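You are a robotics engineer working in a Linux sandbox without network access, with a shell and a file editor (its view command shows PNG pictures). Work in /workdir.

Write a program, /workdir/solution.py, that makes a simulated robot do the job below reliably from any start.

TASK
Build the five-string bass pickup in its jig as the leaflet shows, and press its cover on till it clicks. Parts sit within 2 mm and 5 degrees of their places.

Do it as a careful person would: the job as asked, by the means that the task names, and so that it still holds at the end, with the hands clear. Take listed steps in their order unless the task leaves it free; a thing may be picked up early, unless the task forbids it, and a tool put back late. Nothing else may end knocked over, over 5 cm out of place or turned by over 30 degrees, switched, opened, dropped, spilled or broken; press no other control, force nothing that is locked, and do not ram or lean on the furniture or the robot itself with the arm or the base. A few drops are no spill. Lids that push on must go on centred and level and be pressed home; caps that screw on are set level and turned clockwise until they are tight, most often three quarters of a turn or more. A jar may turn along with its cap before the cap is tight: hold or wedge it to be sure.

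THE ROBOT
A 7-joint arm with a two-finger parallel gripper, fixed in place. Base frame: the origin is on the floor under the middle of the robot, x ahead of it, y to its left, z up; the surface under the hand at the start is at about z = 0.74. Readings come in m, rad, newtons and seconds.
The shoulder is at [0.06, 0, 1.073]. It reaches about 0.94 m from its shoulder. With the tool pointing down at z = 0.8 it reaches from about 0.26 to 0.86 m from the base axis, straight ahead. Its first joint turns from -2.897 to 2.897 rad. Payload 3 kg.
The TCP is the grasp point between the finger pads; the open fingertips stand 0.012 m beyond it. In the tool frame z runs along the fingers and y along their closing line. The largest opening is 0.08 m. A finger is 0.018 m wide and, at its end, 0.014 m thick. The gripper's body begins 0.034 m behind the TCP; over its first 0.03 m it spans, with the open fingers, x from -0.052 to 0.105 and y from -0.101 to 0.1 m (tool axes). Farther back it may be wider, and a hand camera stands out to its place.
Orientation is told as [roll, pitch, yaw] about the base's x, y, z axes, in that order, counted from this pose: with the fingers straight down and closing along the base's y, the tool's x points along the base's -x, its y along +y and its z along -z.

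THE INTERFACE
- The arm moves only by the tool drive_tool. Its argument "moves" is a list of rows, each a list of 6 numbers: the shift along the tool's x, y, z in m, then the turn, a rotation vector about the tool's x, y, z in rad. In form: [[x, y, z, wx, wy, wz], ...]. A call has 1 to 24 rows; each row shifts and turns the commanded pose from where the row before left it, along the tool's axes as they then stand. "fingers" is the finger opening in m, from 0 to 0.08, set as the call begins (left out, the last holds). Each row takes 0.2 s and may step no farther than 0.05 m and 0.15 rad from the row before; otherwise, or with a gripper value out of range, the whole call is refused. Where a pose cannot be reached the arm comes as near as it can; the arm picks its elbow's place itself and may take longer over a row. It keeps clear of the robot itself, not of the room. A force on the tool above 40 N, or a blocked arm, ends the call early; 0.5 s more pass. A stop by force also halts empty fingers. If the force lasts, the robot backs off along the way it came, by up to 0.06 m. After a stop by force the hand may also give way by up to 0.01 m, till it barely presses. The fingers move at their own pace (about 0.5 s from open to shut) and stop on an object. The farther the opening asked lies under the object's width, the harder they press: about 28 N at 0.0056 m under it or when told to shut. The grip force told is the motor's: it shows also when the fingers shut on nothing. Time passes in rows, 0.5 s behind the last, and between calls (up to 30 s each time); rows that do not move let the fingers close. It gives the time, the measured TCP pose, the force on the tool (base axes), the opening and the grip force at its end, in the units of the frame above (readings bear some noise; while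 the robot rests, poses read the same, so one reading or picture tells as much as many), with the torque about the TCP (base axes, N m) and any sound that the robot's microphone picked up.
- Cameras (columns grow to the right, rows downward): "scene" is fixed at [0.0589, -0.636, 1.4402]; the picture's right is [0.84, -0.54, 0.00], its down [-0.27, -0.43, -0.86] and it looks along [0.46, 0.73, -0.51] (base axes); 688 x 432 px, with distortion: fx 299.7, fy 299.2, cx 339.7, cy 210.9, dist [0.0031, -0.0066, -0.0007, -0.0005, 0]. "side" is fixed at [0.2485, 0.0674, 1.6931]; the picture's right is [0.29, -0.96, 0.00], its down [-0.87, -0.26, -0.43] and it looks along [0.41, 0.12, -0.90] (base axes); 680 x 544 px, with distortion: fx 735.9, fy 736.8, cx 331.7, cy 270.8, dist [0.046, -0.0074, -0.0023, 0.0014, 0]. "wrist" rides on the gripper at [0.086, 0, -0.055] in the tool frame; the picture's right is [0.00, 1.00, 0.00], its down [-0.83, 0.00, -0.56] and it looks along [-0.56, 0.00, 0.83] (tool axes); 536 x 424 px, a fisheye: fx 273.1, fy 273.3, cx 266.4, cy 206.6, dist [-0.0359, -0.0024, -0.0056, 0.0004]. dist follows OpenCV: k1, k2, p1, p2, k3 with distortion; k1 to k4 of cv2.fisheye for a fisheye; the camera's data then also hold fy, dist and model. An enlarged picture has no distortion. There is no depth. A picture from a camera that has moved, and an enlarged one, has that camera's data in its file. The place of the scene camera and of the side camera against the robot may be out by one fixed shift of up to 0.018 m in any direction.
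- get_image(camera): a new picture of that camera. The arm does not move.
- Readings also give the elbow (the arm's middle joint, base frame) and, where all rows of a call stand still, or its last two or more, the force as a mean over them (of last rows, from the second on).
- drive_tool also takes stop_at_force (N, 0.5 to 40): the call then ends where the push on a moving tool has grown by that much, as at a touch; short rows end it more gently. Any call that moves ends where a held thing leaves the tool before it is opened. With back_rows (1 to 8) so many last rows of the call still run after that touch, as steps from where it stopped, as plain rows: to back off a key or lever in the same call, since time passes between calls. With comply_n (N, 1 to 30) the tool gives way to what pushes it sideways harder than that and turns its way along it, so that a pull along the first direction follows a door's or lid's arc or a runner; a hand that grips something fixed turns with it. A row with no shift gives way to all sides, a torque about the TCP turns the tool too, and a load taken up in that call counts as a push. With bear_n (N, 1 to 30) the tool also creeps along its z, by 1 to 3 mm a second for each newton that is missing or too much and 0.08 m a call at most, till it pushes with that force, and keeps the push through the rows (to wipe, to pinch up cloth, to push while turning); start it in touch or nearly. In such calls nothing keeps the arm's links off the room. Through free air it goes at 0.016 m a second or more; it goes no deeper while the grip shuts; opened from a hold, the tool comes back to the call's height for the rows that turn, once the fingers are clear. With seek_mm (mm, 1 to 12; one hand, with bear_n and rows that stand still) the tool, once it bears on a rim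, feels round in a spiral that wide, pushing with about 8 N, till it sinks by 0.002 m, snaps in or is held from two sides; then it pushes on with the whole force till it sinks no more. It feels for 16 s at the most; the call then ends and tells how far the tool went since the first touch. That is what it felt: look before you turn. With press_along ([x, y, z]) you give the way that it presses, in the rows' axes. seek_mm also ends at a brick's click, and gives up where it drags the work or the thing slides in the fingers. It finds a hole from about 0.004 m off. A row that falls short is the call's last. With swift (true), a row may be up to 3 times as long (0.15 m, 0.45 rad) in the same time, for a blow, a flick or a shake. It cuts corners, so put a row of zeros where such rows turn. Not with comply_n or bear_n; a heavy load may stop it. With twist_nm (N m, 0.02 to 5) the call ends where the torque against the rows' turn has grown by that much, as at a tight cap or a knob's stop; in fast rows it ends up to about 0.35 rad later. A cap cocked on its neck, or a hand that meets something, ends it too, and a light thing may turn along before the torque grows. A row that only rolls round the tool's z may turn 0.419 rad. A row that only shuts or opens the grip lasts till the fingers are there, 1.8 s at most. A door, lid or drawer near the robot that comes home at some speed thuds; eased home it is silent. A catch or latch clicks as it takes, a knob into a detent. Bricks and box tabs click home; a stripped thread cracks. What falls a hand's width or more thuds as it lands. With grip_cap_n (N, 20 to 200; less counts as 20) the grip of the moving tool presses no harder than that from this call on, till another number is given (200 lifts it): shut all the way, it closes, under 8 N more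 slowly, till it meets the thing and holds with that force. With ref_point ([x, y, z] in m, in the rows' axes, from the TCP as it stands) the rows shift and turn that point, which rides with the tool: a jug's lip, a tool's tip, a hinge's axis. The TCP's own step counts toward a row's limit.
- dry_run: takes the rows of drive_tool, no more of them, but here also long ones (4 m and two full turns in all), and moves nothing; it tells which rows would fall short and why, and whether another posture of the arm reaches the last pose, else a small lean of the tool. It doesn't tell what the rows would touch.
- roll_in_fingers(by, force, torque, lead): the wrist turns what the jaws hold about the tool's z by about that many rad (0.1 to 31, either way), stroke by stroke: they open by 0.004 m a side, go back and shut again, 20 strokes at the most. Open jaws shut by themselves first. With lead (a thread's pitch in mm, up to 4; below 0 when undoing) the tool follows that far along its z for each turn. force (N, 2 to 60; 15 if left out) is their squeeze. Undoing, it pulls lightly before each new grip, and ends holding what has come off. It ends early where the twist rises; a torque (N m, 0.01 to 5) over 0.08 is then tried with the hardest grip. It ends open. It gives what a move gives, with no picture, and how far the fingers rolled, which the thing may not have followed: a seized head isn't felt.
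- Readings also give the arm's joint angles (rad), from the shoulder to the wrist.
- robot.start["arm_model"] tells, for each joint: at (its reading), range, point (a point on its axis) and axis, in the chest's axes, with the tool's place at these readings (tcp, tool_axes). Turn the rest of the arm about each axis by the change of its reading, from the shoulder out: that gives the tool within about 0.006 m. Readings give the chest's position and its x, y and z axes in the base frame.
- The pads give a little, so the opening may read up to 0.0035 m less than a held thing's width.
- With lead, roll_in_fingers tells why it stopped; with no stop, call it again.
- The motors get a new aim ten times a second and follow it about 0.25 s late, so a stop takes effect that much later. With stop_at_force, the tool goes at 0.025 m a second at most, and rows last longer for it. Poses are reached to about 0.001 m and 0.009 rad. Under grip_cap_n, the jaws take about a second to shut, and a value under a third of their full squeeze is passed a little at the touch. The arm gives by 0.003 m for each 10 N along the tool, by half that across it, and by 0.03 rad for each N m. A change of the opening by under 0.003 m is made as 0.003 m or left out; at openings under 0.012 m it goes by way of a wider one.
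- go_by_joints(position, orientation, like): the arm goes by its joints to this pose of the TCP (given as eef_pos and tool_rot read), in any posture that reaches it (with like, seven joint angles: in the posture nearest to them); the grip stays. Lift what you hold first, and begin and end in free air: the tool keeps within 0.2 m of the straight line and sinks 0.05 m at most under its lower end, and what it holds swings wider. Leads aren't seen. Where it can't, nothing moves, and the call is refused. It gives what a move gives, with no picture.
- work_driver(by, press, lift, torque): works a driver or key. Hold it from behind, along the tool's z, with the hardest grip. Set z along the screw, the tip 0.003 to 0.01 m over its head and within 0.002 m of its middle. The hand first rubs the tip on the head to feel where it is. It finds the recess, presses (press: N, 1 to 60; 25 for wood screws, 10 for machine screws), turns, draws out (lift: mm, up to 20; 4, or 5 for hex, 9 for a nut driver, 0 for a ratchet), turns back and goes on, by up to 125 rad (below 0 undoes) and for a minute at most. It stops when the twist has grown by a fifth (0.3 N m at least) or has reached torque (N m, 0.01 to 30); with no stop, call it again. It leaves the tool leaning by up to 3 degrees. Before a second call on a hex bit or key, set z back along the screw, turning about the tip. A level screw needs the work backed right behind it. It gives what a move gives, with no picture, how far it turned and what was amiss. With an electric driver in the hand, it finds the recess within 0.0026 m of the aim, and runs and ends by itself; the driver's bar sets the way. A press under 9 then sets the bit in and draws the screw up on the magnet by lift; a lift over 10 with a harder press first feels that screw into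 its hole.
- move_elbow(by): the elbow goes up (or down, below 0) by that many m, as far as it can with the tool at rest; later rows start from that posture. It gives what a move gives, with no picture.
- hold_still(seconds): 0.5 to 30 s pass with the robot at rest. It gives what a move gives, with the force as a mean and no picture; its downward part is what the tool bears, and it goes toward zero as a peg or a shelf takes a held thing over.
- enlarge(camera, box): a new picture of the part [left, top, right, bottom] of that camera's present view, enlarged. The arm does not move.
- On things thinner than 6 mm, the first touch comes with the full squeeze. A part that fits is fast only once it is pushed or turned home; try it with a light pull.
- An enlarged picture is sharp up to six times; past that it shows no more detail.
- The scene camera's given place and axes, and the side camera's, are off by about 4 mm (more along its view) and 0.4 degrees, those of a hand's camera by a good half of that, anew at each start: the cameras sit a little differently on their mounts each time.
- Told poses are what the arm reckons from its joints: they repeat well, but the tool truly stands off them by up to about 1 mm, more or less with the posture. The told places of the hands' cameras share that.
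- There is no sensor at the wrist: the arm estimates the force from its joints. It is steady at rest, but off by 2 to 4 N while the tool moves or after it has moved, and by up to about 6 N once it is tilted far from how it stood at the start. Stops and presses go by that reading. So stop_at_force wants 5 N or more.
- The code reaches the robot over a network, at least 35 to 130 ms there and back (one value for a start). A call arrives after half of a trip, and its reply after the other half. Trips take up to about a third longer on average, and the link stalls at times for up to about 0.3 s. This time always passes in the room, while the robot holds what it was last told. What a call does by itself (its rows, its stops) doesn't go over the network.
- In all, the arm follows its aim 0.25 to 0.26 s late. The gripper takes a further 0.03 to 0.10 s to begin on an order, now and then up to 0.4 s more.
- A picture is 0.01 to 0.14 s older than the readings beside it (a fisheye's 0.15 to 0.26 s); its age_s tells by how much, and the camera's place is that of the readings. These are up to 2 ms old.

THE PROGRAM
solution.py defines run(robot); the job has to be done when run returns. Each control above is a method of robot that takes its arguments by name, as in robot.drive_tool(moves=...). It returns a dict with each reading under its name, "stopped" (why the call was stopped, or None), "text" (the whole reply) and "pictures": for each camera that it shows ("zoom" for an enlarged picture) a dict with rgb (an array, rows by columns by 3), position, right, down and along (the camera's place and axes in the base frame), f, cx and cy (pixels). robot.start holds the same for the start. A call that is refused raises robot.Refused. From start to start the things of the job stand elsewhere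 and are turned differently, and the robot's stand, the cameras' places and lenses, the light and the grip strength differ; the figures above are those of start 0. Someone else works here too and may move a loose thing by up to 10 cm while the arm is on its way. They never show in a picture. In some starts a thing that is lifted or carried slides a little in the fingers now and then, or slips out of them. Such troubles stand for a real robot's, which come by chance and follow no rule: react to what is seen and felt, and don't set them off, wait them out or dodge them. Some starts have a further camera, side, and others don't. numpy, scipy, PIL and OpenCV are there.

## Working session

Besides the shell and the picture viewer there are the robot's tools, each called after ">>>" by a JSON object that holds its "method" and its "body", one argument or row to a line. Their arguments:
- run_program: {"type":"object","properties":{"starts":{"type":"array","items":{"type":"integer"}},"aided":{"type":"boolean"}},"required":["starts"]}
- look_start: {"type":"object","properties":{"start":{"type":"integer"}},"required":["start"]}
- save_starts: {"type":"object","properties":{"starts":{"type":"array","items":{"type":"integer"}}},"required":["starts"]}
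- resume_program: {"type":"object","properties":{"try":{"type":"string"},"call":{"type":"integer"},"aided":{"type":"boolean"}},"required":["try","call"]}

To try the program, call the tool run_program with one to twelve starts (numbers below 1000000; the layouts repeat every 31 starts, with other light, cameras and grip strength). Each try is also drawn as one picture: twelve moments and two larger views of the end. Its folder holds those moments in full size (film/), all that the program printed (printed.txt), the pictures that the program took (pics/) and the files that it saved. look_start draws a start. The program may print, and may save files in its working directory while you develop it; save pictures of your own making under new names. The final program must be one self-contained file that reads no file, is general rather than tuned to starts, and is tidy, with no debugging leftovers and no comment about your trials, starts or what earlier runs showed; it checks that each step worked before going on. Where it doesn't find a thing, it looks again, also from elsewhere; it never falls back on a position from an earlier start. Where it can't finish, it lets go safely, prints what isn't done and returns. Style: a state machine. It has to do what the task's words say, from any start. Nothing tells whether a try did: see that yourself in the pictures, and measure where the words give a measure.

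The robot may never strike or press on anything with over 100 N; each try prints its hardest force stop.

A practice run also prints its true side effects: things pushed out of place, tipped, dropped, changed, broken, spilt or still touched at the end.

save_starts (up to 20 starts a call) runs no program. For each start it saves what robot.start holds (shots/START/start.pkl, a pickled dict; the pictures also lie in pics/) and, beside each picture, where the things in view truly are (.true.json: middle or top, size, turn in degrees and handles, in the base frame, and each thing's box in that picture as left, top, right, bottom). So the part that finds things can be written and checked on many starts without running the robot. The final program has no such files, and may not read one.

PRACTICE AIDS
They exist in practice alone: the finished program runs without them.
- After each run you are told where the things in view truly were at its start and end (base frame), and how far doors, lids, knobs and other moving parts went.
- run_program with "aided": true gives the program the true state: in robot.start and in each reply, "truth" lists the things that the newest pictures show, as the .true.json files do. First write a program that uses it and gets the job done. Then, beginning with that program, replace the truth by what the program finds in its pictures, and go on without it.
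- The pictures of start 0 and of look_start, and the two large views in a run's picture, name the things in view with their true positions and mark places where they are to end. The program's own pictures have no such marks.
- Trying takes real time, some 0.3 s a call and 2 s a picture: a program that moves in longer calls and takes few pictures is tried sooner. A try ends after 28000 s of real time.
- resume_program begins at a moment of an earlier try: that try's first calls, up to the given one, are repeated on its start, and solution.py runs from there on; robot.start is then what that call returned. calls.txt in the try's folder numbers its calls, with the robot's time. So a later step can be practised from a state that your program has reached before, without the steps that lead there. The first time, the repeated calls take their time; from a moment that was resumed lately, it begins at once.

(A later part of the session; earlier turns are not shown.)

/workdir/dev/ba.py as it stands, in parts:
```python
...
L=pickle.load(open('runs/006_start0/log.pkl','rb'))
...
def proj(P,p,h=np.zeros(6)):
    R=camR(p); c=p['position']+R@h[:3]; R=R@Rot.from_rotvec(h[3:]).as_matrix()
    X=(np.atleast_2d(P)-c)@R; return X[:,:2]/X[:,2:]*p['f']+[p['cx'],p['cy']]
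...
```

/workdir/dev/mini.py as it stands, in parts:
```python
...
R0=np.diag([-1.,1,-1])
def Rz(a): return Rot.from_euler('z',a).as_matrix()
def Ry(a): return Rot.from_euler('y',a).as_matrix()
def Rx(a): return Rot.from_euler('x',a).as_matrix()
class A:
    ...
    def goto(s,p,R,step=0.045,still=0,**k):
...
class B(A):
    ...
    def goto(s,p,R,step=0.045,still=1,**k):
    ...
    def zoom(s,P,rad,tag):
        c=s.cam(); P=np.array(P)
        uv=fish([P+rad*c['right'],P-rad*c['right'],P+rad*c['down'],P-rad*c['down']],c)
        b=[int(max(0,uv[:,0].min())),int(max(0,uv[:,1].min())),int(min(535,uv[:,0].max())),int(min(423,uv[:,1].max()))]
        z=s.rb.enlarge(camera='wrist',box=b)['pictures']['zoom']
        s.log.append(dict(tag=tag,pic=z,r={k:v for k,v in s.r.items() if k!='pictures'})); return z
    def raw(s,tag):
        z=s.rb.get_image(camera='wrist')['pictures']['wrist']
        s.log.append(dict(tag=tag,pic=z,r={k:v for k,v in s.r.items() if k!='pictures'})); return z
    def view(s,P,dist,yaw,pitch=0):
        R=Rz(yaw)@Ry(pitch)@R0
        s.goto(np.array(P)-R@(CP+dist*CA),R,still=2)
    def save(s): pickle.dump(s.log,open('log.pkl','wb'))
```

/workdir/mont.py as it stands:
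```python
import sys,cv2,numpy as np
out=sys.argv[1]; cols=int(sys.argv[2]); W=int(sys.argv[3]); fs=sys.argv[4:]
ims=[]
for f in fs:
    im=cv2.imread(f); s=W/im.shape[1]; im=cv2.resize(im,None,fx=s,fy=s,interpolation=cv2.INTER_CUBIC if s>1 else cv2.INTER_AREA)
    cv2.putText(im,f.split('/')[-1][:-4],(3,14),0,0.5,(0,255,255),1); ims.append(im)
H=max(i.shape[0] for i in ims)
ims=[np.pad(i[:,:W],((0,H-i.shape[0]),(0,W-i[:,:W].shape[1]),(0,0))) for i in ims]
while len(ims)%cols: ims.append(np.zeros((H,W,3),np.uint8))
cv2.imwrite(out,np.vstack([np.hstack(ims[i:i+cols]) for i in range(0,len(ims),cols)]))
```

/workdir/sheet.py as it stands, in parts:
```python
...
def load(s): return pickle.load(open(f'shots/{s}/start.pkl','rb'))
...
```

```bash
cd /workdir; cat runs/007_start0/printed.txt
```

```text
z [0. 0. 0.] [0. 0. 0.] err [0.4 0.2 0.3] [0. 0. 3.] [0.618, 0.389, -0.323, 2.169, 0.211, 0.611, -0.26] 
z [ 0.   0.  -0.3] [0. 0. 0.] err [0.4 0.2 0.6] [0. 0. 3.] [0.616, 0.389, -0.323, 2.169, 0.211, 0.611, -0.26] 
z [ 0.   0.  -0.6] [0. 0. 0.] err [ 0.2  0.2 -0.2] [0. 0. 3.] [0.616, 0.393, -0.323, 2.169, 0.213, 0.609, -0.262] 
z [ 0.   0.  -0.9] [0. 0. 0.] err [0.2 0.2 0.2] [0. 0. 3.] [0.616, 0.393, -0.323, 2.169, 0.213, 0.609, -0.262] 
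z [ 0.   0.  -1.2] [0. 0. 0.] err [0.2 0.2 0.4] [0. 0. 3.] [0.616, 0.393, -0.323, 2.169, 0.213, 0.609, -0.262] 
z [ 0.   0.  -1.5] [0. 0. 0.] err [ 0.   0.1 -0.2] [0. 0. 3.] [0.616, 0.394, -0.321, 2.169, 0.213, 0.607, -0.262] 
z [ 0.   0.  -1.8] [0. 0. 0.] err [0.1 0.1 0.2] [0. 0. 3.] [0.616, 0.394, -0.321, 2.169, 0.213, 0.607, -0.262] 
z [ 0.   0.  -2.1] [0. 0. 0.] err [0.1 0.1 0.5] [0. 0. 3.] [0.616, 0.394, -0.321, 2.169, 0.213, 0.607, -0.262] 
z [ 0.   0.  -2.4] [0. 0. 0.] err [0.1 0.1 0.7] [0. 0. 3.] [0.616, 0.394, -0.321, 2.169, 0.213, 0.607, -0.262] 
z [ 0.   0.  -2.7] [0. 0. 0.] err [ 0.4  0.1 -0.2] [0. 0. 3.] [0.614, 0.396, -0.321, 2.169, 0.215, 0.606, -0.264] 
z [ 0.  0. -3.] [0. 0. 0.] err [0.4 0.2 0.2] [0. 0. 3.] [0.614, 0.396, -0.321, 2.169, 0.215, 0.606, -0.264] 
z [ 0.   0.  -3.3] [0. 0. 0.] err [0.4 0.2 0.5] [0. 0. 3.] [0.614, 0.396, -0.321, 2.169, 0.215, 0.606, -0.264] 
z [ 0.   0.  -3.6] [0. 0. 0.] err [ 0.1  0.3 -0.3] [0. 0. 3.] [0.614, 0.398, -0.319, 2.169, 0.216, 0.602, -0.264] 
z [ 0.   0.  -3.9] [0. 0. 0.] err [0.1 0.4 0.2] [0. 0. 3.] [0.614, 0.398, -0.319, 2.169, 0.216, 0.604, -0.264] 
z [ 0.   0.  -4.2] [0. 0. 0.] err [0.1 0.3 0.5] [0. 0. 3.] [0.614, 0.398, -0.319, 2.169, 0.216, 0.604, -0.264] 
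z [ 0.   0.  -4.5] [0. 0. 0.] err [ 0.2  0.2 -0.5] [0. 0. 3.] [0.613, 0.401, -0.318, 2.169, 0.216, 0.6, -0.265] 
z [ 0.   0.  -4.8] [0. 0. 0.] err [0.2 0.3 0. ] [0. 0. 3.] [0.613, 0.401, -0.318, 2.169, 0.216, 0.6, -0.265] 
z [ 0.   0.  -5.1] [0. 0. 0.] err [0.2 0.3 0.3] [0. 0. 3.] [0.613, 0.401, -0.318, 2.169, 0.216, 0.6, -0.265] 
z [ 0.   0.  -5.4] [0. 0. 0.] err [0.2 0.3 0.6] [0. 0. 3.] [0.613, 0.401, -0.318, 2.169, 0.216, 0.6, -0.265] 
z [ 0.   0.  -5.7] [0. 0. 0.] err [0.2 0.1 0. ] [0. 0. 3.] [0.613, 0.403, -0.318, 2.169, 0.218, 0.599, -0.265] 
z [ 0.  0. -6.] [0. 0. 0.] err [0.2 0.2 0.4] [0. 0. 3.] [0.613, 0.403, -0.318, 2.169, 0.218, 0.599, -0.265] 
z [ 0.   0.  -6.3] [0. 0. 0.] err [0.2 0.2 0.6] [0. 0. 3.] [0.613, 0.403, -0.318, 2.169, 0.218, 0.599, -0.265] 
z [ 0.   0.  -6.6] [0. 0. 0.] err [ 0.3  0.  -0.3] [0. 0. 3.] [0.613, 0.405, -0.316, 2.169, 0.22, 0.597, -0.267] 
z [ 0.   0.  -6.9] [0. 0. 0.] err [0.3 0.  0.1] [0. 0. 3.] [0.613, 0.405, -0.316, 2.169, 0.22, 0.597, -0.267] 
z [ 0.   0.  -7.2] [0. 0. 0.] err [0.3 0.  0.4] [0. 0. 3.] [0.613, 0.405, -0.316, 2.169, 0.22, 0.597, -0.267] 
x [0. 0. 0.] [0. 0. 0.] err [ 0.   0.1 -0.2] [0. 0. 3.] [0.614, 0.391, -0.321, 2.171, 0.211, 0.609, -0.26] 
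x [0.3 0.  0. ] [0. 0. 0.] err [-0.1  0.1 -0.3] [0. 0. 3.] [0.614, 0.391, -0.321, 2.169, 0.211, 0.609, -0.26] 
x [0.6 0.  0. ] [0. 0. 0.] err [ 0.3 -0.2 -0.3] [0. 0. 3.] [0.613, 0.393, -0.321, 2.168, 0.211, 0.611, -0.262] 
x [0.9 0.  0. ] [0. 0. 0.] err [ 0.  -0.2 -0.3] [0. 0. 3.] [0.613, 0.393, -0.321, 2.168, 0.211, 0.611, -0.262] 
x [1.2 0.  0. ] [0. 0. 0.] err [-0.3 -0.2 -0.3] [0. 0. 3.] [0.613, 0.393, -0.321, 2.168, 0.211, 0.611, -0.262] 
x [1.5 0.  0. ] [0. 0. 0.] err [-0.3  0.3 -0.2] [0. 0. 3.] [0.614, 0.393, -0.321, 2.166, 0.211, 0.611, -0.262] 
x [1.8 0.  0. ] [0. 0. 0.] err [-0.5  0.2 -0.1] [0. 0. 3.] [0.613, 0.393, -0.321, 2.166, 0.211, 0.611, -0.262] 
x [2.1 0.  0. ] [0. 0. 0.] err [-0.1 -0.5 -0.3] [0. 0. 3.] [0.611, 0.394, -0.321, 2.162, 0.211, 0.613, -0.264] 
x [2.4 0.  0. ] [0. 0. 0.] err [ 0.3  0.2 -0.3] [0. 0. 3.] [0.613, 0.396, -0.319, 2.161, 0.211, 0.614, -0.262] 
x [2.7 0.  0. ] [0. 0. 0.] err [ 0.1  0.2 -0.2] [0. 0. 3.] [0.613, 0.396, -0.319, 2.161, 0.211, 0.614, -0.262] 
x [3. 0. 0.] [0. 0. 0.] err [ 0.3 -0.3 -0.1] [0. 0. 3.] [0.611, 0.398, -0.319, 2.159, 0.211, 0.614, -0.264] 
x [3.3 0.  0. ] [0. 0. 0.] err [-0.2  0.1  0.1] [0. 0. 3.] [0.611, 0.396, -0.319, 2.159, 0.211, 0.614, -0.262] 
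x [3.6 0.  0. ] [0. 0. 0.] err [ 0.4 -0.3 -0.1] [0. 0. 3.] [0.609, 0.398, -0.319, 2.155, 0.211, 0.616, -0.264] 
x [3.9 0.  0. ] [0. 0. 0.] err [ 0.1 -0.3 -0.1] [0. 0. 3.] [0.609, 0.398, -0.319, 2.157, 0.211, 0.616, -0.264] 
x [4.2 0.  0. ] [0. 0. 0.] err [ 0.4  0.5 -0.3] [0. 0. 3.] [0.611, 0.4, -0.319, 2.154, 0.211, 0.616, -0.262] 
x [4.5 0.  0. ] [0. 0. 0.] err [ 0.1  0.5 -0.2] [0. 0. 3.] [0.611, 0.4, -0.319, 2.154, 0.213, 0.616, -0.262] 
yaw [0. 0. 0.] [0. 0. 0.] err [0.1 0.2 0. ] [0. 0. 3.] [0.614, 0.389, -0.319, 2.171, 0.209, 0.609, -0.26] [  467.7571 -1102.1142     4.4664]
yaw [0. 0. 0.] [0. 0. 2.] err [ 0.   0.2 -0.2] [0. 0. 1.] [0.614, 0.391, -0.319, 2.169, 0.209, 0.609, -0.26] [  467.5807 -1101.4061     4.4685]
yaw [0. 0. 0.] [0. 0. 4.] err [ 0.   0.2 -0.2] [ 0.  0. -1.] [0.614, 0.391, -0.319, 2.169, 0.209, 0.609, -0.26] [  467.6595 -1101.4426     4.5699]
yaw [0. 0. 0.] [0. 0. 6.] err [ 0.   0.2 -0.2] [ 0.  0. -3.] [0.614, 0.391, -0.319, 2.169, 0.209, 0.609, -0.26] [  467.6343 -1101.4834     4.4815]
yaw [0. 0. 0.] [0. 0. 8.] err [ 0.   0.1 -0.2] [ 0.  0. -5.] [0.614, 0.391, -0.319, 2.169, 0.209, 0.609, -0.26] [  467.6366 -1101.4523     4.4912]
yaw [0. 0. 0.] [ 0.  0. 10.] err [ 0.   0.2 -0.2] [0. 0. 2.] [0.613, 0.391, -0.318, 2.169, 0.208, 0.609, -0.267] [  472.0332 -1098.818     12.1782]
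yaw [0. 0. 0.] [ 0.  0. 12.] err [ 0.   0.2 -0.1] [ 0.  0. -0.] [0.613, 0.389, -0.318, 2.169, 0.208, 0.609, -0.267] [  472.0114 -1098.9054    12.0978]
yaw [0. 0. 0.] [ 0.  0. 14.] err [ 0.   0.2 -0.2] [ 0.  0. -2.] [0.613, 0.389, -0.318, 2.169, 0.208, 0.609, -0.267] [  471.9784 -1098.8762    12.0852]
yaw [0. 0. 0.] [ 0.  0. 16.] err [ 0.   0.2 -0.1] [ 0.  0. -4.] [0.613, 0.389, -0.318, 2.169, 0.208, 0.609, -0.267] [  472.0298 -1098.8674    12.1627]
yaw [0. 0. 0.] [ 0.  0. 18.] err [ 0.   0.1 -0.1] [ 0.  0. -6.] [0.613, 0.389, -0.318, 2.169, 0.208, 0.609, -0.267] [  472.0138 -1098.8743    12.1078]
yaw [0. 0. 0.] [ 0.  0. 20.] err [ 0.   0.2 -0.2] [ 0.  0. -0.] [0.611, 0.389, -0.316, 2.169, 0.208, 0.609, -0.276] [  476.7881 -1096.9871    19.6679]
yaw [0. 0. 0.] [ 0.  0. 22.] err [ 0.   0.2 -0.1] [ 0.  0. -2.] [0.611, 0.389, -0.316, 2.171, 0.208, 0.609, -0.276] [  476.8235 -1096.9854    19.6903]
yaw [0. 0. 0.] [ 0.  0. 24.] err [ 0.   0.2 -0.2] [ 0.  0. -4.] [0.611, 0.389, -0.316, 2.171, 0.208, 0.609, -0.276] [  476.8235 -1096.9854    19.6903]
yaw [0. 0. 0.] [ 0.  0. 26.] err [ 0.   0.2 -0.1] [ 0.  0. -6.] [0.611, 0.389, -0.316, 2.169, 0.208, 0.609, -0.276] [  476.8235 -1096.9854    19.6903]
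pitch [0. 0. 0.] [0. 0. 0.] err [ 0.   0.1 -0.1] [ 0.  0. -4.] [0.614, 0.391, -0.319, 2.169, 0.209, 0.609, -0.253] [  463.9024 -1102.6218    -1.2184]
pitch [0. 0. 0.] [-0.  2. -0.] err [ 0.   0.1 -0.1] [-0. -2. -2.] [0.614, 0.391, -0.319, 2.169, 0.209, 0.609, -0.255] [  464.1524 -1102.3982    -0.7491]
pitch [0. 0. 0.] [ 0.  4. -0.] err [ 0.   0.1 -0.1] [-0. -4. -2.] [0.614, 0.391, -0.319, 2.169, 0.209, 0.609, -0.255] [  464.2041 -1102.4961    -0.7425]
pitch [0. 0. 0.] [0. 6. 0.] err [ 0.   0.1 -0.1] [-0. -6. -2.] [0.614, 0.391, -0.319, 2.169, 0.209, 0.609, -0.255] [  464.18   -1102.4976    -0.758 ]
pitch [0. 0. 0.] [-0.  8. -0.] err [ 0.1  0.1 -0.1] [ 4.5 -0.7 -2. ] [0.607, 0.391, -0.316, 2.166, 0.216, 0.62, -0.262] [  468.6287 -1095.7698    -4.4712]
pitch [0. 0. 0.] [ 0. 10. -0.] err [ 0.1  0.1 -0.2] [-2.8  1.8 -2. ] [0.613, 0.394, -0.319, 2.161, 0.208, 0.628, -0.253] [  461.0691 -1090.7889    -2.1089]
pitch [0. 0. 0.] [ 0. 12. -0.] err [ 0.2  0.2 -0.1] [-2.8 -0.2 -2. ] [0.613, 0.394, -0.319, 2.161, 0.208, 0.628, -0.253] [  461.4449 -1091.031     -1.7243]
pitch [0. 0. 0.] [ 0. 14. -0.] err [ 0.2  0.2 -0.1] [-2.8 -2.2 -2. ] [0.613, 0.394, -0.319, 2.161, 0.208, 0.628, -0.253] [  461.3796 -1090.9624    -1.7468]
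pitch [0. 0. 0.] [ 0. 16.  0.] err [ 0.2  0.2 -0.1] [-2.8 -4.2 -2. ] [0.613, 0.394, -0.319, 2.161, 0.208, 0.628, -0.253] [  461.3796 -1090.9624    -1.7468]
pitch [0. 0. 0.] [-0. 18. -0.] err [ 0.2  0.2 -0.1] [ 1.7  1.2 -2.1] [0.607, 0.396, -0.316, 2.155, 0.215, 0.639, -0.26] [  465.4839 -1083.0711    -5.7897]
pitch [0. 0. 0.] [-0. 20. -0.] err [ 0.2  0.2 -0.1] [ 1.7 -0.8 -2.1] [0.607, 0.396, -0.316, 2.155, 0.215, 0.637, -0.26] [  465.4995 -1083.6089    -6.0753]
pitch [0. 0. 0.] [-0. 22. -0.] err [ 0.2  0.2 -0.1] [ 1.7 -2.8 -2.1] [0.607, 0.396, -0.316, 2.155, 0.215, 0.637, -0.26] [  465.4995 -1083.6089    -6.0753]
pitch [0. 0. 0.] [-0. 24.  0.] err [ 0.2  0.2 -0.1] [ 1.7 -4.8 -2.1] [0.607, 0.396, -0.316, 2.155, 0.215, 0.637, -0.26] [  465.4791 -1083.561     -6.0752]
pitch [0. 0. 0.] [-0. 26. -0.] err [ 0.4  0.3 -0.1] [-5.7 -2.3 -2. ] [0.611, 0.398, -0.319, 2.15, 0.206, 0.646, -0.251] [  458.2515 -1079.3182    -3.2711]
back [0.4 0.3 0. ] [0. 0. 0.] err [0.9 0.1 0.3] [ 0.  0. -2.] [0.611, 0.393, -0.318, 2.166, 0.209, 0.613, -0.253] 
still [0.4 0.3 0. ] [0. 0. 0.] err [0.9 0.5 0. ] [ 0.  0. -2.] [0.611, 0.393, -0.318, 2.164, 0.209, 0.613, -0.253] 
back [0.4 0.3 0. ] [0. 0. 0.] err [0.5 0.3 0.7] [ 0.  0. -2.] [0.613, 0.389, -0.318, 2.168, 0.208, 0.613, -0.251] 
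still [0.4 0.3 0. ] [0. 0. 0.] err [0.5 0.3 0.8] [ 0.  0. -2.] [0.611, 0.389, -0.318, 2.168, 0.208, 0.613, -0.251] 
back [0.4 0.3 0. ] [0. 0. 0.] err [0.3 0.4 0. ] [ 0.8 -1.8 -2. ] [0.609, 0.391, -0.316, 2.168, 0.208, 0.609, -0.253] 
still [0.4 0.3 0. ] [0. 0. 0.] err [ 0.3  0.  -0.2] [ 0.  0. -2.] [0.609, 0.391, -0.316, 2.168, 0.208, 0.611, -0.253] 
back [0.4 0.3 0. ] [0. 0. 0.] err [0.5 0.5 0.8] [ 0.  0. -2.] [0.609, 0.389, -0.314, 2.168, 0.206, 0.613, -0.251] 
still [0.4 0.3 0. ] [0. 0. 0.] err [0.3 0.4 0.6] [ 0.  0. -2.] [0.609, 0.389, -0.314, 2.168, 0.206, 0.611, -0.251] 
back [0.4 0.3 0. ] [0. 0. 0.] err [0.8 0.1 0.4] [ 0.  0. -2.] [0.606, 0.391, -0.312, 2.166, 0.204, 0.613, -0.25] 
still [0.4 0.3 0. ] [0. 0. 0.] err [0.7 0.1 0.3] [ 0.  0. -2.] [0.606, 0.391, -0.312, 2.166, 0.204, 0.611, -0.25] 
back [0.4 0.3 0. ] [0. 0. 0.] err [0.7 0.1 0.3] [ 0.  0. -2.] [0.604, 0.389, -0.311, 2.166, 0.202, 0.613, -0.25] 
still [0.4 0.3 0. ] [0. 0. 0.] err [0.6 0.1 0.3] [ 0.  0. -2.] [0.604, 0.389, -0.311, 2.168, 0.204, 0.611, -0.25] 
back [0.4 0.3 0. ] [0. 0. 0.] err [0.1 0.3 0. ] [ 0.  0. -2.] [0.604, 0.389, -0.311, 2.168, 0.202, 0.611, -0.25] 
still [0.4 0.3 0. ] [0. 0. 0.] err [0.2 0.4 0.1] [ 0.  0. -2.] [0.604, 0.389, -0.311, 2.168, 0.202, 0.611, -0.248] 
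back [0.4 0.3 0. ] [0. 0. 0.] err [0.3 0.3 0.1] [ 0.  0. -2.] [0.602, 0.389, -0.309, 2.169, 0.202, 0.609, -0.248] 
still [0.4 0.3 0. ] [0. 0. 0.] err [0.3 0.1 0. ] [ 0.  0. -2.] [0.602, 0.389, -0.309, 2.169, 0.202, 0.609, -0.248] 
```

```bash
cd /workdir; cat dev/mini.py > solution.py; cat >> solution.py <<'E'
def run(robot):
    t0=time.time()
    a=B(robot)
    a.goto([0.5,0.3,0.95],R0)
    J=np.array([0.598,0.159,0.76])
    for d,off in [(0.25,[0,0,0]),(0.25,[0,0.1,0]),(0.25,[0,-0.1,0]),(0.25,[0.13,0,0]),(0.17,[0,0,0]),(0.17,[0.1,0,0]),(0.17,[0.05,0.07,0]),(0.17,[0.05,-0.07,0])]:
        a.view(J+off,d,0,0); a.zoom(J,0.09,'jig')
    a.view(J,0.15,0,-0.3)
    for o in ([-0.026,0.053,0],[0.026,0.053,0]): a.zoom(J+o,0.02,'guide')
    a.view(J,0.15,-1.57,-0.3)
    for o in ([-0.026,0.053,0],[0.026,-0.053,0]): a.zoom(J+o,0.02,'guide')
    a.goto([0.6,0.3,0.9],R0)
    P=np.array([0.736,0.428,0.745]); u=np.array([np.cos(-0.192),np.sin(-0.192),0])
    for yaw,pitch,d in [(1.38,-0.35,0.15),(1.38,0.3,0.15),(-0.19,-0.35,0.15),(0.6,-0.2,0.15)]:
        a.view(P,d,yaw,pitch)
        for s in (-1,1): a.zoom(P+s*u*0.038,0.03,'platez')
    for P,rad,name in [([0.53,0.375,0.75],0.13,'tray'),([0.56,0.0,0.745],0.1,'holder')]:
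        a.goto([0.55,0.3,0.95],R0)
        for yaw,pitch in [(0,0),(0,0.4),(1.2,0),(-1.2,0)]:
            a.view(P,0.24,yaw,pitch); a.zoom(P,rad,name)
    for y in (0.0,0.15,0.3):
        a.goto([0.6,y,1.05],Ry(-0.5)@R0,still=2); a.raw('leaf')
    for R in (Rz(0.3)@Rx(1.3)@R0, Rz(0.3)@Ry(-1.1)@R0,Rz(0.3)@Ry(-1.1)@Rz(1.57)@R0,Rz(0.3)@Ry(-1.1)@Rz(3.14)@R0):
        a.goto([0.62,0.17,1.12],R,still=3,fingers=0.04)
        a.log.append(dict(tag='hand',pic=robot.get_image(camera='side')['pictures']['side'],r={k:v for k,v in a.r.items() if k!='pictures'}))
    a.save(); print(time.time()-t0)
E
```

```text
(no output)
```

>>> {"method": "run_program", "body": {
  "starts": [0]
}}

```text
start 0: the program ran to its end; ended at 81 s after 68 calls; force stops 0; side effects: none; picture: runs/008_start0/film.png
truly, at the start (base frame, m): brass baseplate middle [0.736, 0.428, 0.748], turned -11.0 degrees; bar magnet middle [0.535, 0.255, 0.743], turned 5.0 degrees; pickup coil middle [0.7, 0.083, 0.746], turned 46.0 degrees; bar magnet middle [0.515, 0.42, 0.756], turned 104.0 degrees; pickup coil middle [0.717, 0.233, 0.746], turned -118.0 degrees; steel pole middle [0.644, -0.03, 0.748], turned -106.0 degrees; steel pole middle [0.491, 0.173, 0.748], turned 35.0 degrees; steel pole middle [0.663, 0.26, 0.748], turned 84.0 degrees; steel pole middle [0.778, 0.135, 0.748], turned 90.0 degrees; steel pole middle [0.762, -0.066, 0.748], turned 155.0 degrees; steel pole middle [0.646, -0.124, 0.748], turned 119.0 degrees; steel pole middle [0.775, -0.098, 0.748], turned 48.0 degrees; steel pole middle [0.653, 0.005, 0.748], turned 134.0 degrees; steel pole middle [0.468, -0.053, 0.748], turned -169.0 degrees; steel pole middle [0.637, -0.081, 0.748], turned -170.0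 degrees; pickup cover middle [0.49, 0.096, 0.75], turned -87.0 degrees
truly, at the end (base frame, m): brass baseplate middle [0.74, 0.486, 0.748], turned -11.0 degrees; bar magnet middle [0.535, 0.255, 0.743], turned 5.0 degrees; pickup coil middle [0.7, 0.083, 0.746], turned 46.0 degrees; bar magnet middle [0.515, 0.42, 0.756], turned 104.0 degrees; pickup coil middle [0.717, 0.233, 0.746], turned -118.0 degrees; steel pole middle [0.644, -0.03, 0.748], turned -106.0 degrees; steel pole middle [0.491, 0.173, 0.748], turned 35.0 degrees; steel pole middle [0.762, -0.066, 0.748], turned 155.0 degrees; steel pole middle [0.646, -0.124, 0.748], turned 119.0 degrees; steel pole middle [0.775, -0.098, 0.748], turned 48.0 degrees; steel pole middle [0.653, 0.005, 0.748], turned 134.0 degrees; steel pole middle [0.468, -0.053, 0.748], turned -169.0 degrees; steel pole middle [0.637, -0.081, 0.748], turned -170.0 degrees; pickup cover middle [0.49, 0.096, 0.75], turned -87.0 degrees; pickup leaflet middle [0.913, 0.177, 0.873], turned -88.0 degrees; pole holder middle [0.573, -0.03, 0.746], turned -90.0 degrees
SHORT (array([ -3.4365, -19.4166,  -0.8209]), array([270.9916, -52.3409,   0.    ])) None
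SHORT (array([0.4, 2.3, 1.3]), array([ 387.4556,  121.6714, -209.6953])) None
64.74905371665955
```

```bash
cd /workdir; cat runs/008_start0/printed.txt; P=runs/008_start0/pics; ls $P/*.png | wc -l; F=($(ls $P/*.png | tail -n +4)); python3 mont.py v/a.png 4 500 ${F[@]:8:12};  python3 mont.py v/b.png 4 500 ${F[@]:20:15}
```

```text
SHORT (array([ -3.4365, -19.4166,  -0.8209]), array([270.9916, -52.3409,   0.    ])) None
SHORT (array([0.4, 2.3, 1.3]), array([ 387.4556,  121.6714, -209.6953])) None
64.74905371665955
38
```

View /workdir/v/a.png

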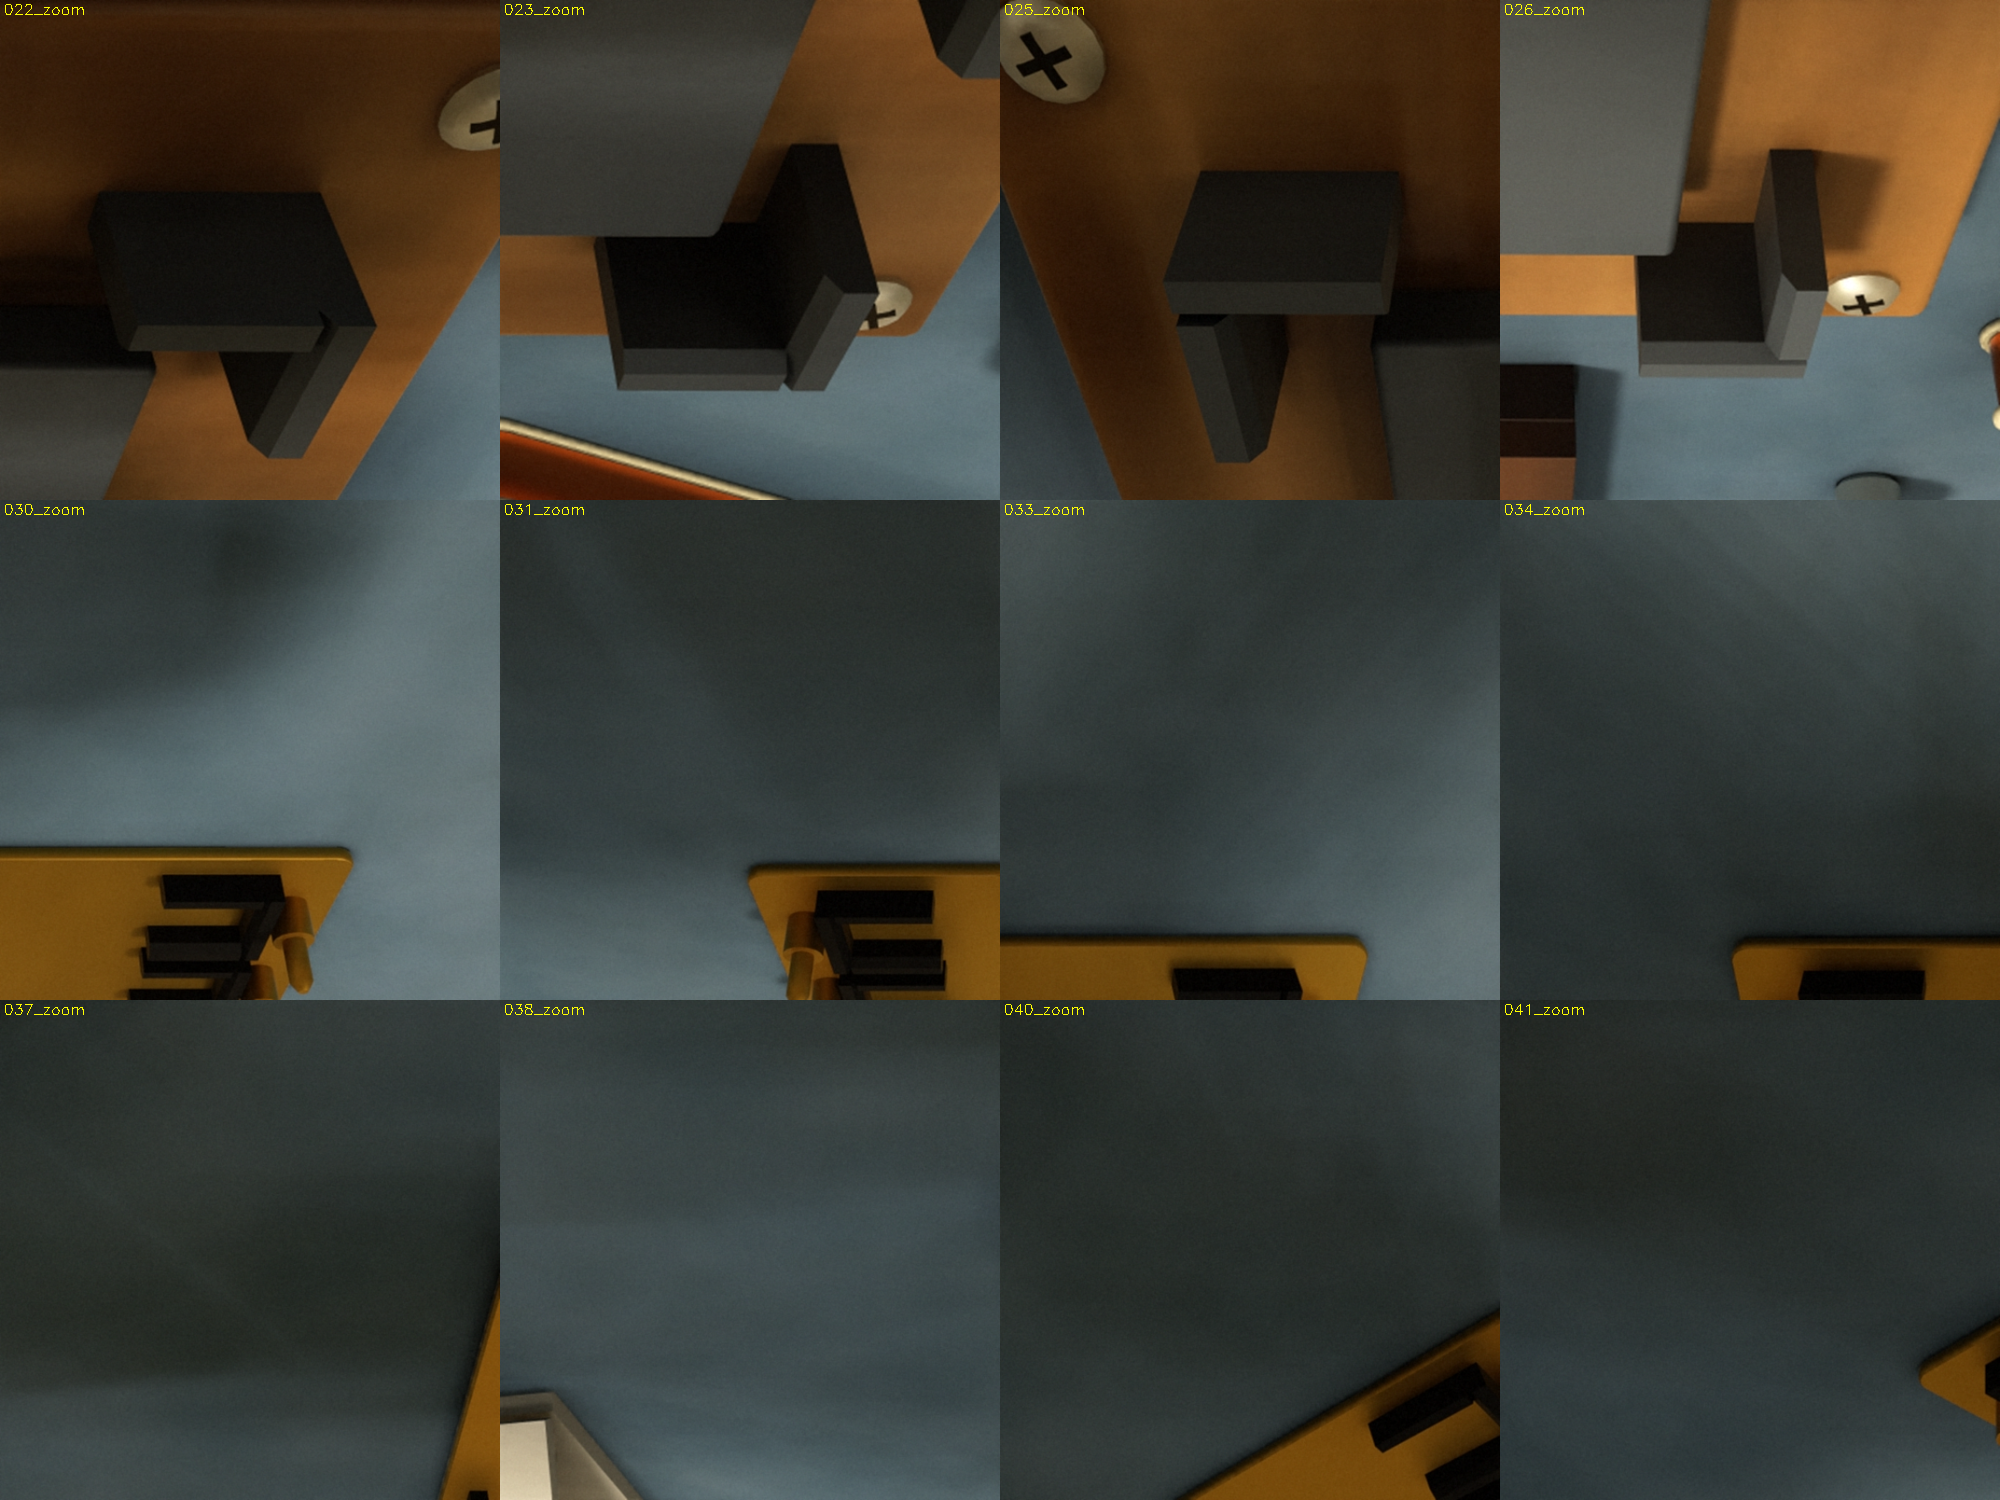

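View /workdir/v/b.png

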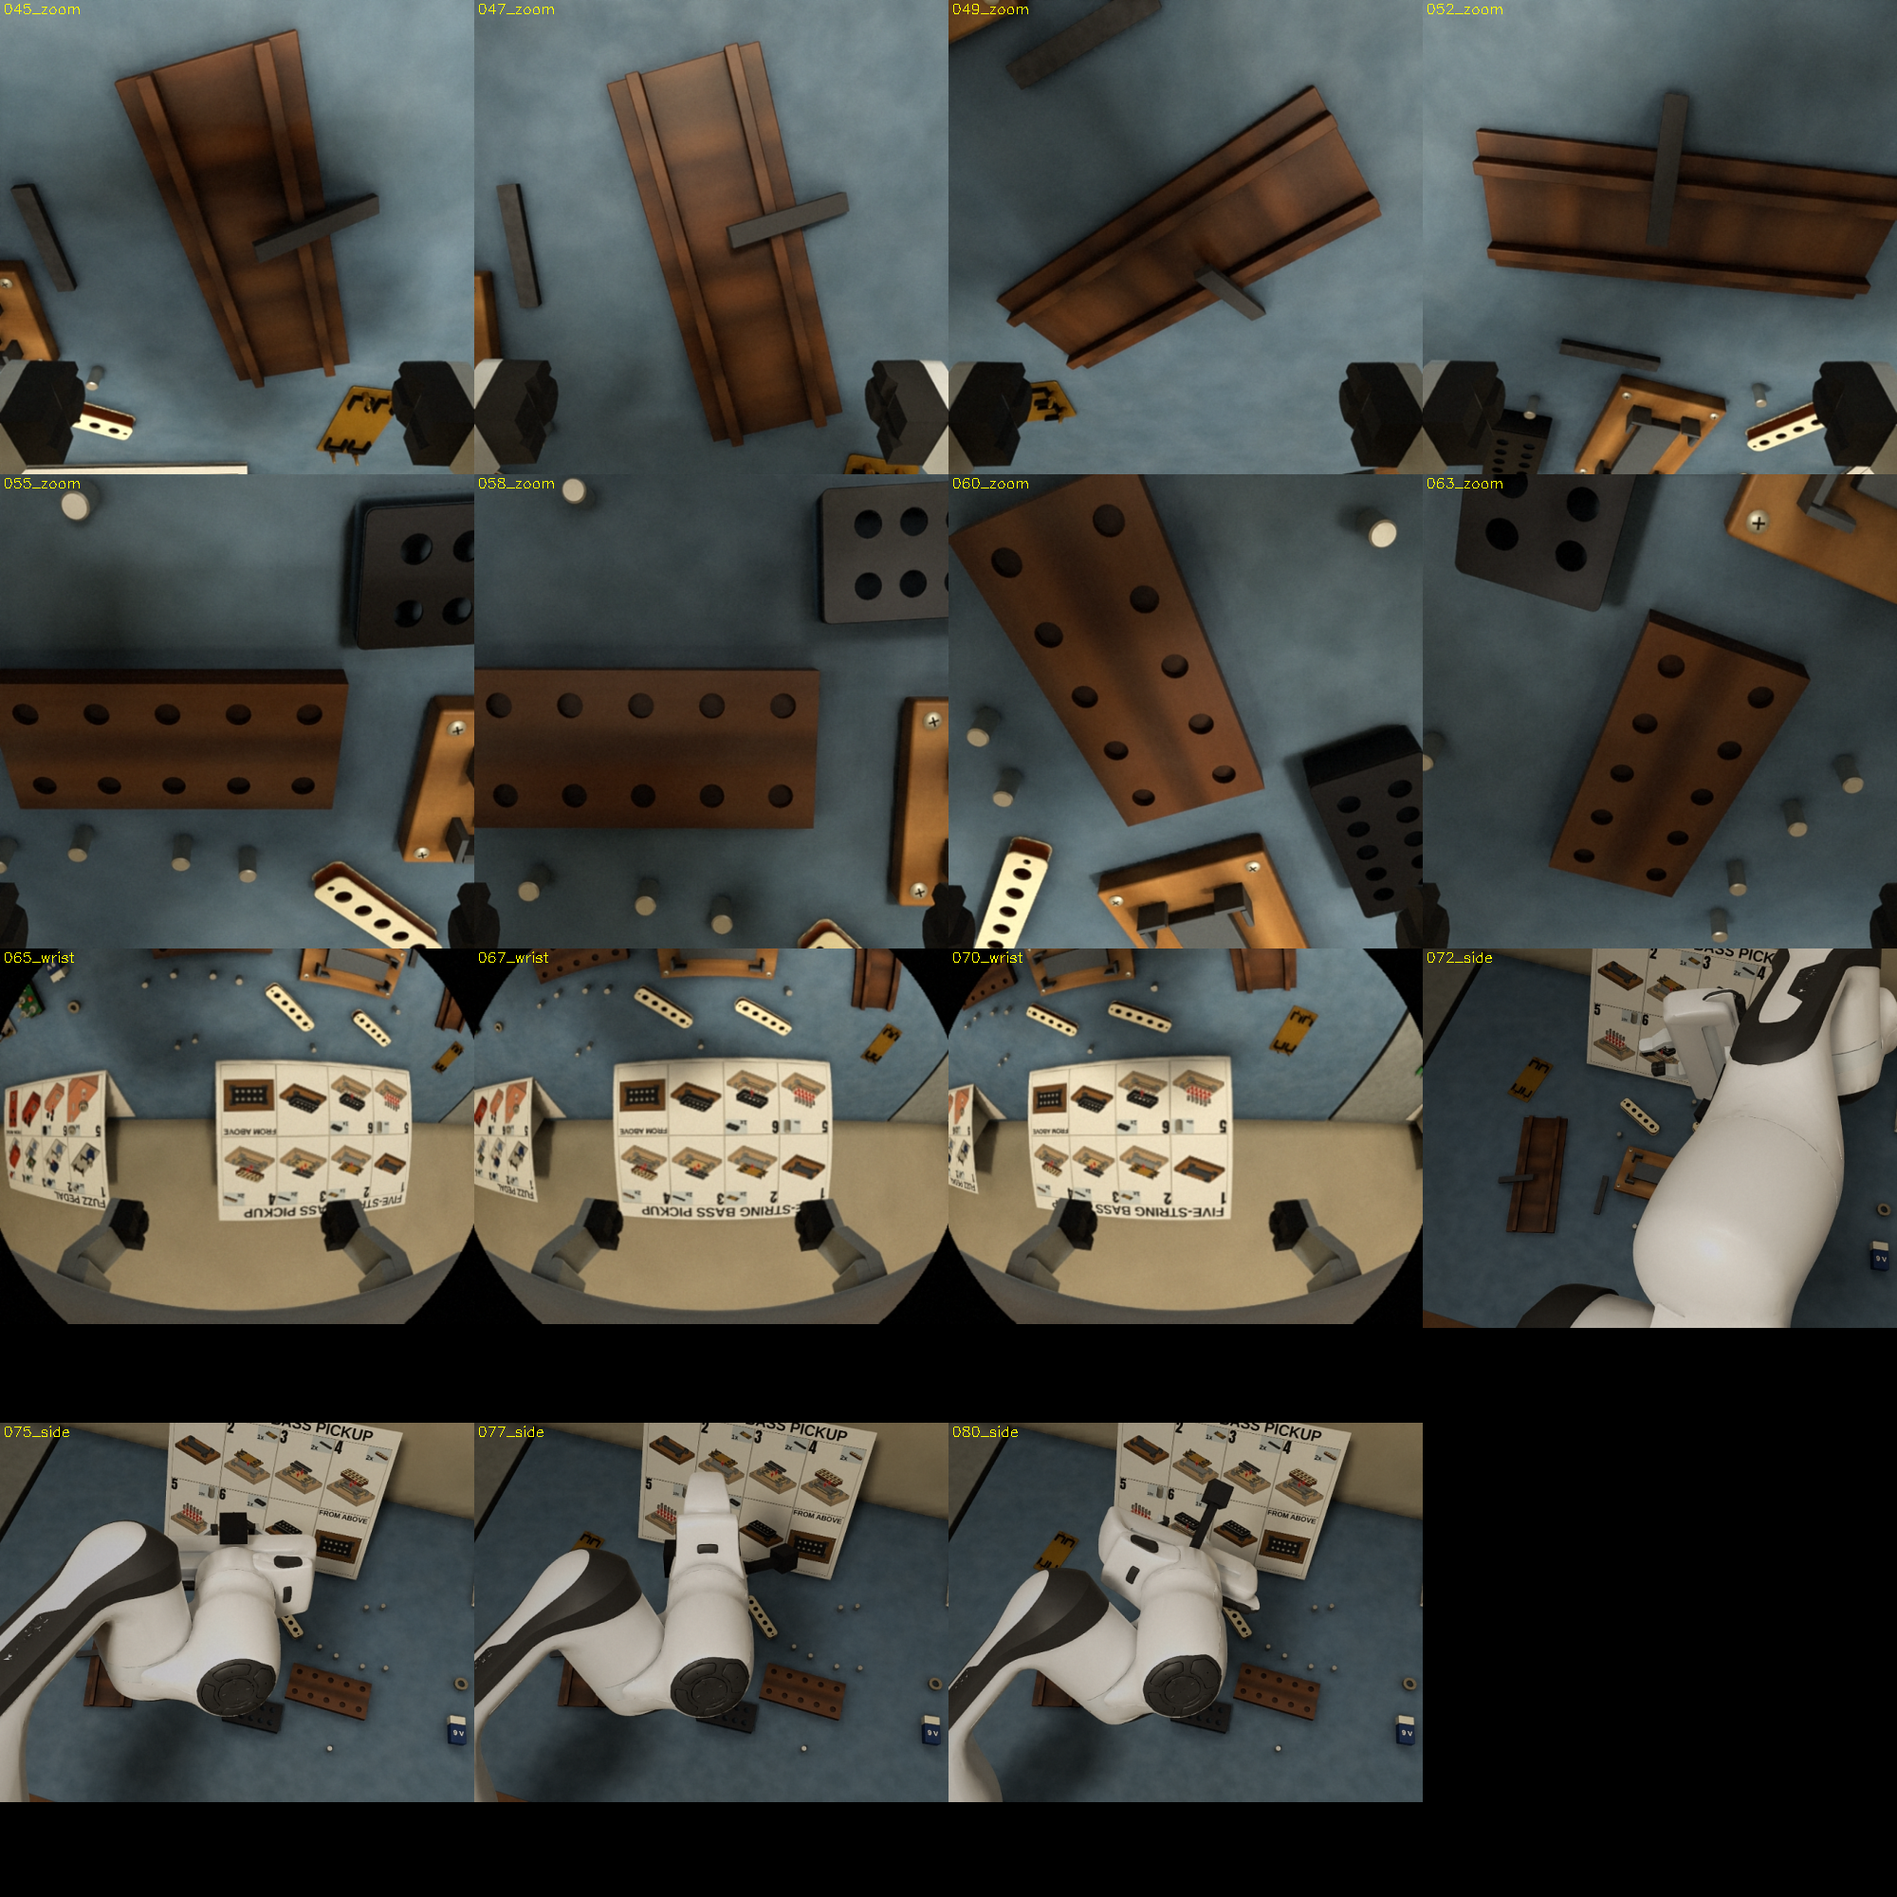

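```bash
cd /workdir; cat > dev/ba2.py <<'E'
import sys; sys.path.insert(0,'dev')
from ba import *
L2=pickle.load(open('runs/008_start0/log.pkl','rb'))
V=[l['pic'] for l in L[:14]+L2[:8]]
S=np.array([[558,227,755],[638,227,755],[638,89,755],[557,89,755]])/1000
obs=[]
for i,p in enumerate(V):
    im=p['rgb']
    for k,uv in enumerate(proj(S,p)):
        x,y=uv.round().astype(int)
        if min(x,y)<18 or max(x,y)>517: continue
        w=im[y-18:y+19,x-18:x+19].astype(float); b=w[...,2]*(w[...,0]>w[...,2])
        m=(b>0.55*b.max()).astype(np.uint8); 
        n,lab,st,_=cv2.connectedComponentsWithStats(cv2.morphologyEx(m,cv2.MORPH_CLOSE,np.ones((5,5))))
        j=1+st[1:,4].argmax(); pts=cv2.convexHull(np.argwhere(lab==j)[:,::-1].astype(np.int32)); hull=np.zeros_like(m); cv2.fillConvexPoly(hull,pts,1)
        d=np.maximum(0,0.4*b.max()-b)*cv2.erode(hull,np.ones((3,3)))
        if d.sum()<50: continue
        yy,xx=np.mgrid[:37,:37]; obs.append((i,k,np.array([x-18+(d*xx).sum()/d.sum(),y-18+(d*yy).sum()/d.sum()])))
def res(v): return np.concatenate([proj(v[6+3*k:9+3*k],V[i],v[:6])[0]-uv for i,k,uv in obs])
r=least_squares(res,np.r_[np.zeros(6),S.ravel()],loss='cauchy',f_scale=1.0)
print(r.x[:6]*1000); S=r.x[6:].reshape(4,3); print(S*1000, [np.linalg.norm(S[i]-S[i-1])*1000 for i in range(4)])
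e=r.fun.reshape(-1,2)
for i in range(len(V)): print(i,[(k,e[j].round(1).tolist()) for j,(ii,k,uv) in enumerate(obs) if ii==i])
h=r.x[:6]
def rect(p,c,yaw,z,half,res=0.0001):
    xs=np.arange(-half[0],half[0],res); ys=np.arange(half[1],-half[1],-res); X,Y=np.meshgrid(xs,ys)
    P=np.c_[c[0]+np.cos(yaw)*X.ravel()-np.sin(yaw)*Y.ravel(),c[1]+np.sin(yaw)*X.ravel()+np.cos(yaw)*Y.ravel(),np.full(X.size,z)]
    uv=proj(P,p,h).reshape(*X.shape,2).astype(np.float32)
    im=cv2.remap(p['rgb'][...,::-1],uv[...,0],uv[...,1],cv2.INTER_CUBIC); im=(255*(im/255)**0.6).astype(np.uint8)
    for m in range(-100,101,5):
        x=int(round((m/1000+half[0])/res)); y=int(round((half[1]-m/1000)/res))
        for n in range(-100,101,5): cv2.circle(im,(x,int(round((half[1]-n/1000)/res))),1,(0,255,0) if m%10==0 and n%10==0 else (255,255,0),-1)
        if m%10==0: cv2.putText(im,str(m),(x-8,12),0,0.4,(0,255,255),1); cv2.putText(im,str(m),(2,y+4),0,0.4,(0,255,255),1)
    return im
c=S.mean(0)
cv2.imwrite('v/a.png',np.vstack([rect(L[4]['pic'],c,np.pi/2,0.754,(0.08,0.05)),rect(L[25]['pic'] if 0 else L[29]['pic'],[0.717,0.233],np.radians(62),0.752,(0.08,0.015)),rect(L[31]['pic'],[0.736,0.428],np.radians(-11),0.742,(0.08,0.03))]))
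E
python3 dev/ba2.py
```

```text
[ 0.55  -0.955  4.301  4.651 -0.333 -2.046]
[[558.996 227.159 756.235]
 [637.093 227.121 756.46 ]
 [637.129  93.366 756.484]
 [559.26   93.186 756.018]] [np.float64(133.97339003554163), np.float64(78.09701807504744), np.float64(133.75514554247434), np.float64(77.8708655006762)]
0 [(0, [-1.5, 0.2]), (1, [-0.8, 0.1]), (2, [0.2, -0.2])]
1 [(0, [0.1, -1.1]), (1, [1.2, 1.1]), (2, [0.3, 1.0])]
2 [(0, [0.7, -0.2]), (1, [0.6, 0.2]), (3, [-0.3, -0.1])]
3 [(0, [-0.4, -0.1]), (1, [-0.6, 0.0]), (2, [-0.5, 0.2]), (3, [-0.2, -0.4])]
4 [(0, [-0.8, -0.5]), (1, [-0.4, -0.2]), (2, [-0.5, -0.9]), (3, [0.4, 0.8])]
5 [(0, [0.8, -0.8]), (1, [1.1, -0.9]), (2, [0.8, 0.1]), (3, [2.1, -0.4])]
6 [(0, [-2.3, 0.8]), (1, [-2.4, -1.0]), (2, [-1.5, -4.9])]
7 [(0, [0.3, 0.4]), (1, [2.6, -3.5])]
8 [(0, [0.4, -0.2]), (1, [0.2, -0.0])]
9 [(0, [-0.3, 0.4]), (1, [-0.3, 0.1])]
10 [(0, [-0.5, -0.7]), (1, [-0.4, 0.4])]
11 [(0, [0.2, 0.9]), (1, [0.4, 0.4]), (3, [0.9, 0.7])]
12 [(0, [0.5, 0.3]), (1, [0.5, -0.1])]
13 [(0, [0.2, -0.2]), (1, [0.1, 0.5]), (2, [-0.1, -0.1])]
14 [(0, [0.3, 3.5]), (1, [-0.6, 0.4]), (2, [0.1, 0.0]), (3, [-0.6, -0.3])]
15 [(0, [-0.5, -0.6]), (1, [-0.2, -0.8]), (2, [5.9, 6.6]), (3, [0.5, -0.6])]
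16 [(0, [-0.5, 0.3]), (1, [6.6, 9.7]), (2, [-0.1, 0.3]), (3, [0.7, 4.1])]
17 [(0, [-0.7, -0.7]), (1, [-0.3, -0.4]), (2, [-0.1, -0.1]), (3, [0.2, -0.0])]
18 [(0, [0.8, -0.5]), (1, [1.3, -4.0]), (2, [0.9, -0.1]), (3, [1.1, 0.0])]
19 [(0, [-1.3, 0.7]), (1, [-0.3, 0.3]), (2, [-0.4, 0.3]), (3, [-1.0, 0.1])]
20 [(0, [-0.6, -0.1]), (1, [-0.5, 0.5]), (2, [-0.7, 0.0])]
21 [(0, [-0.0, 0.4]), (1, [-0.3, -1.2]), (3, [0.5, 0.3])]
```

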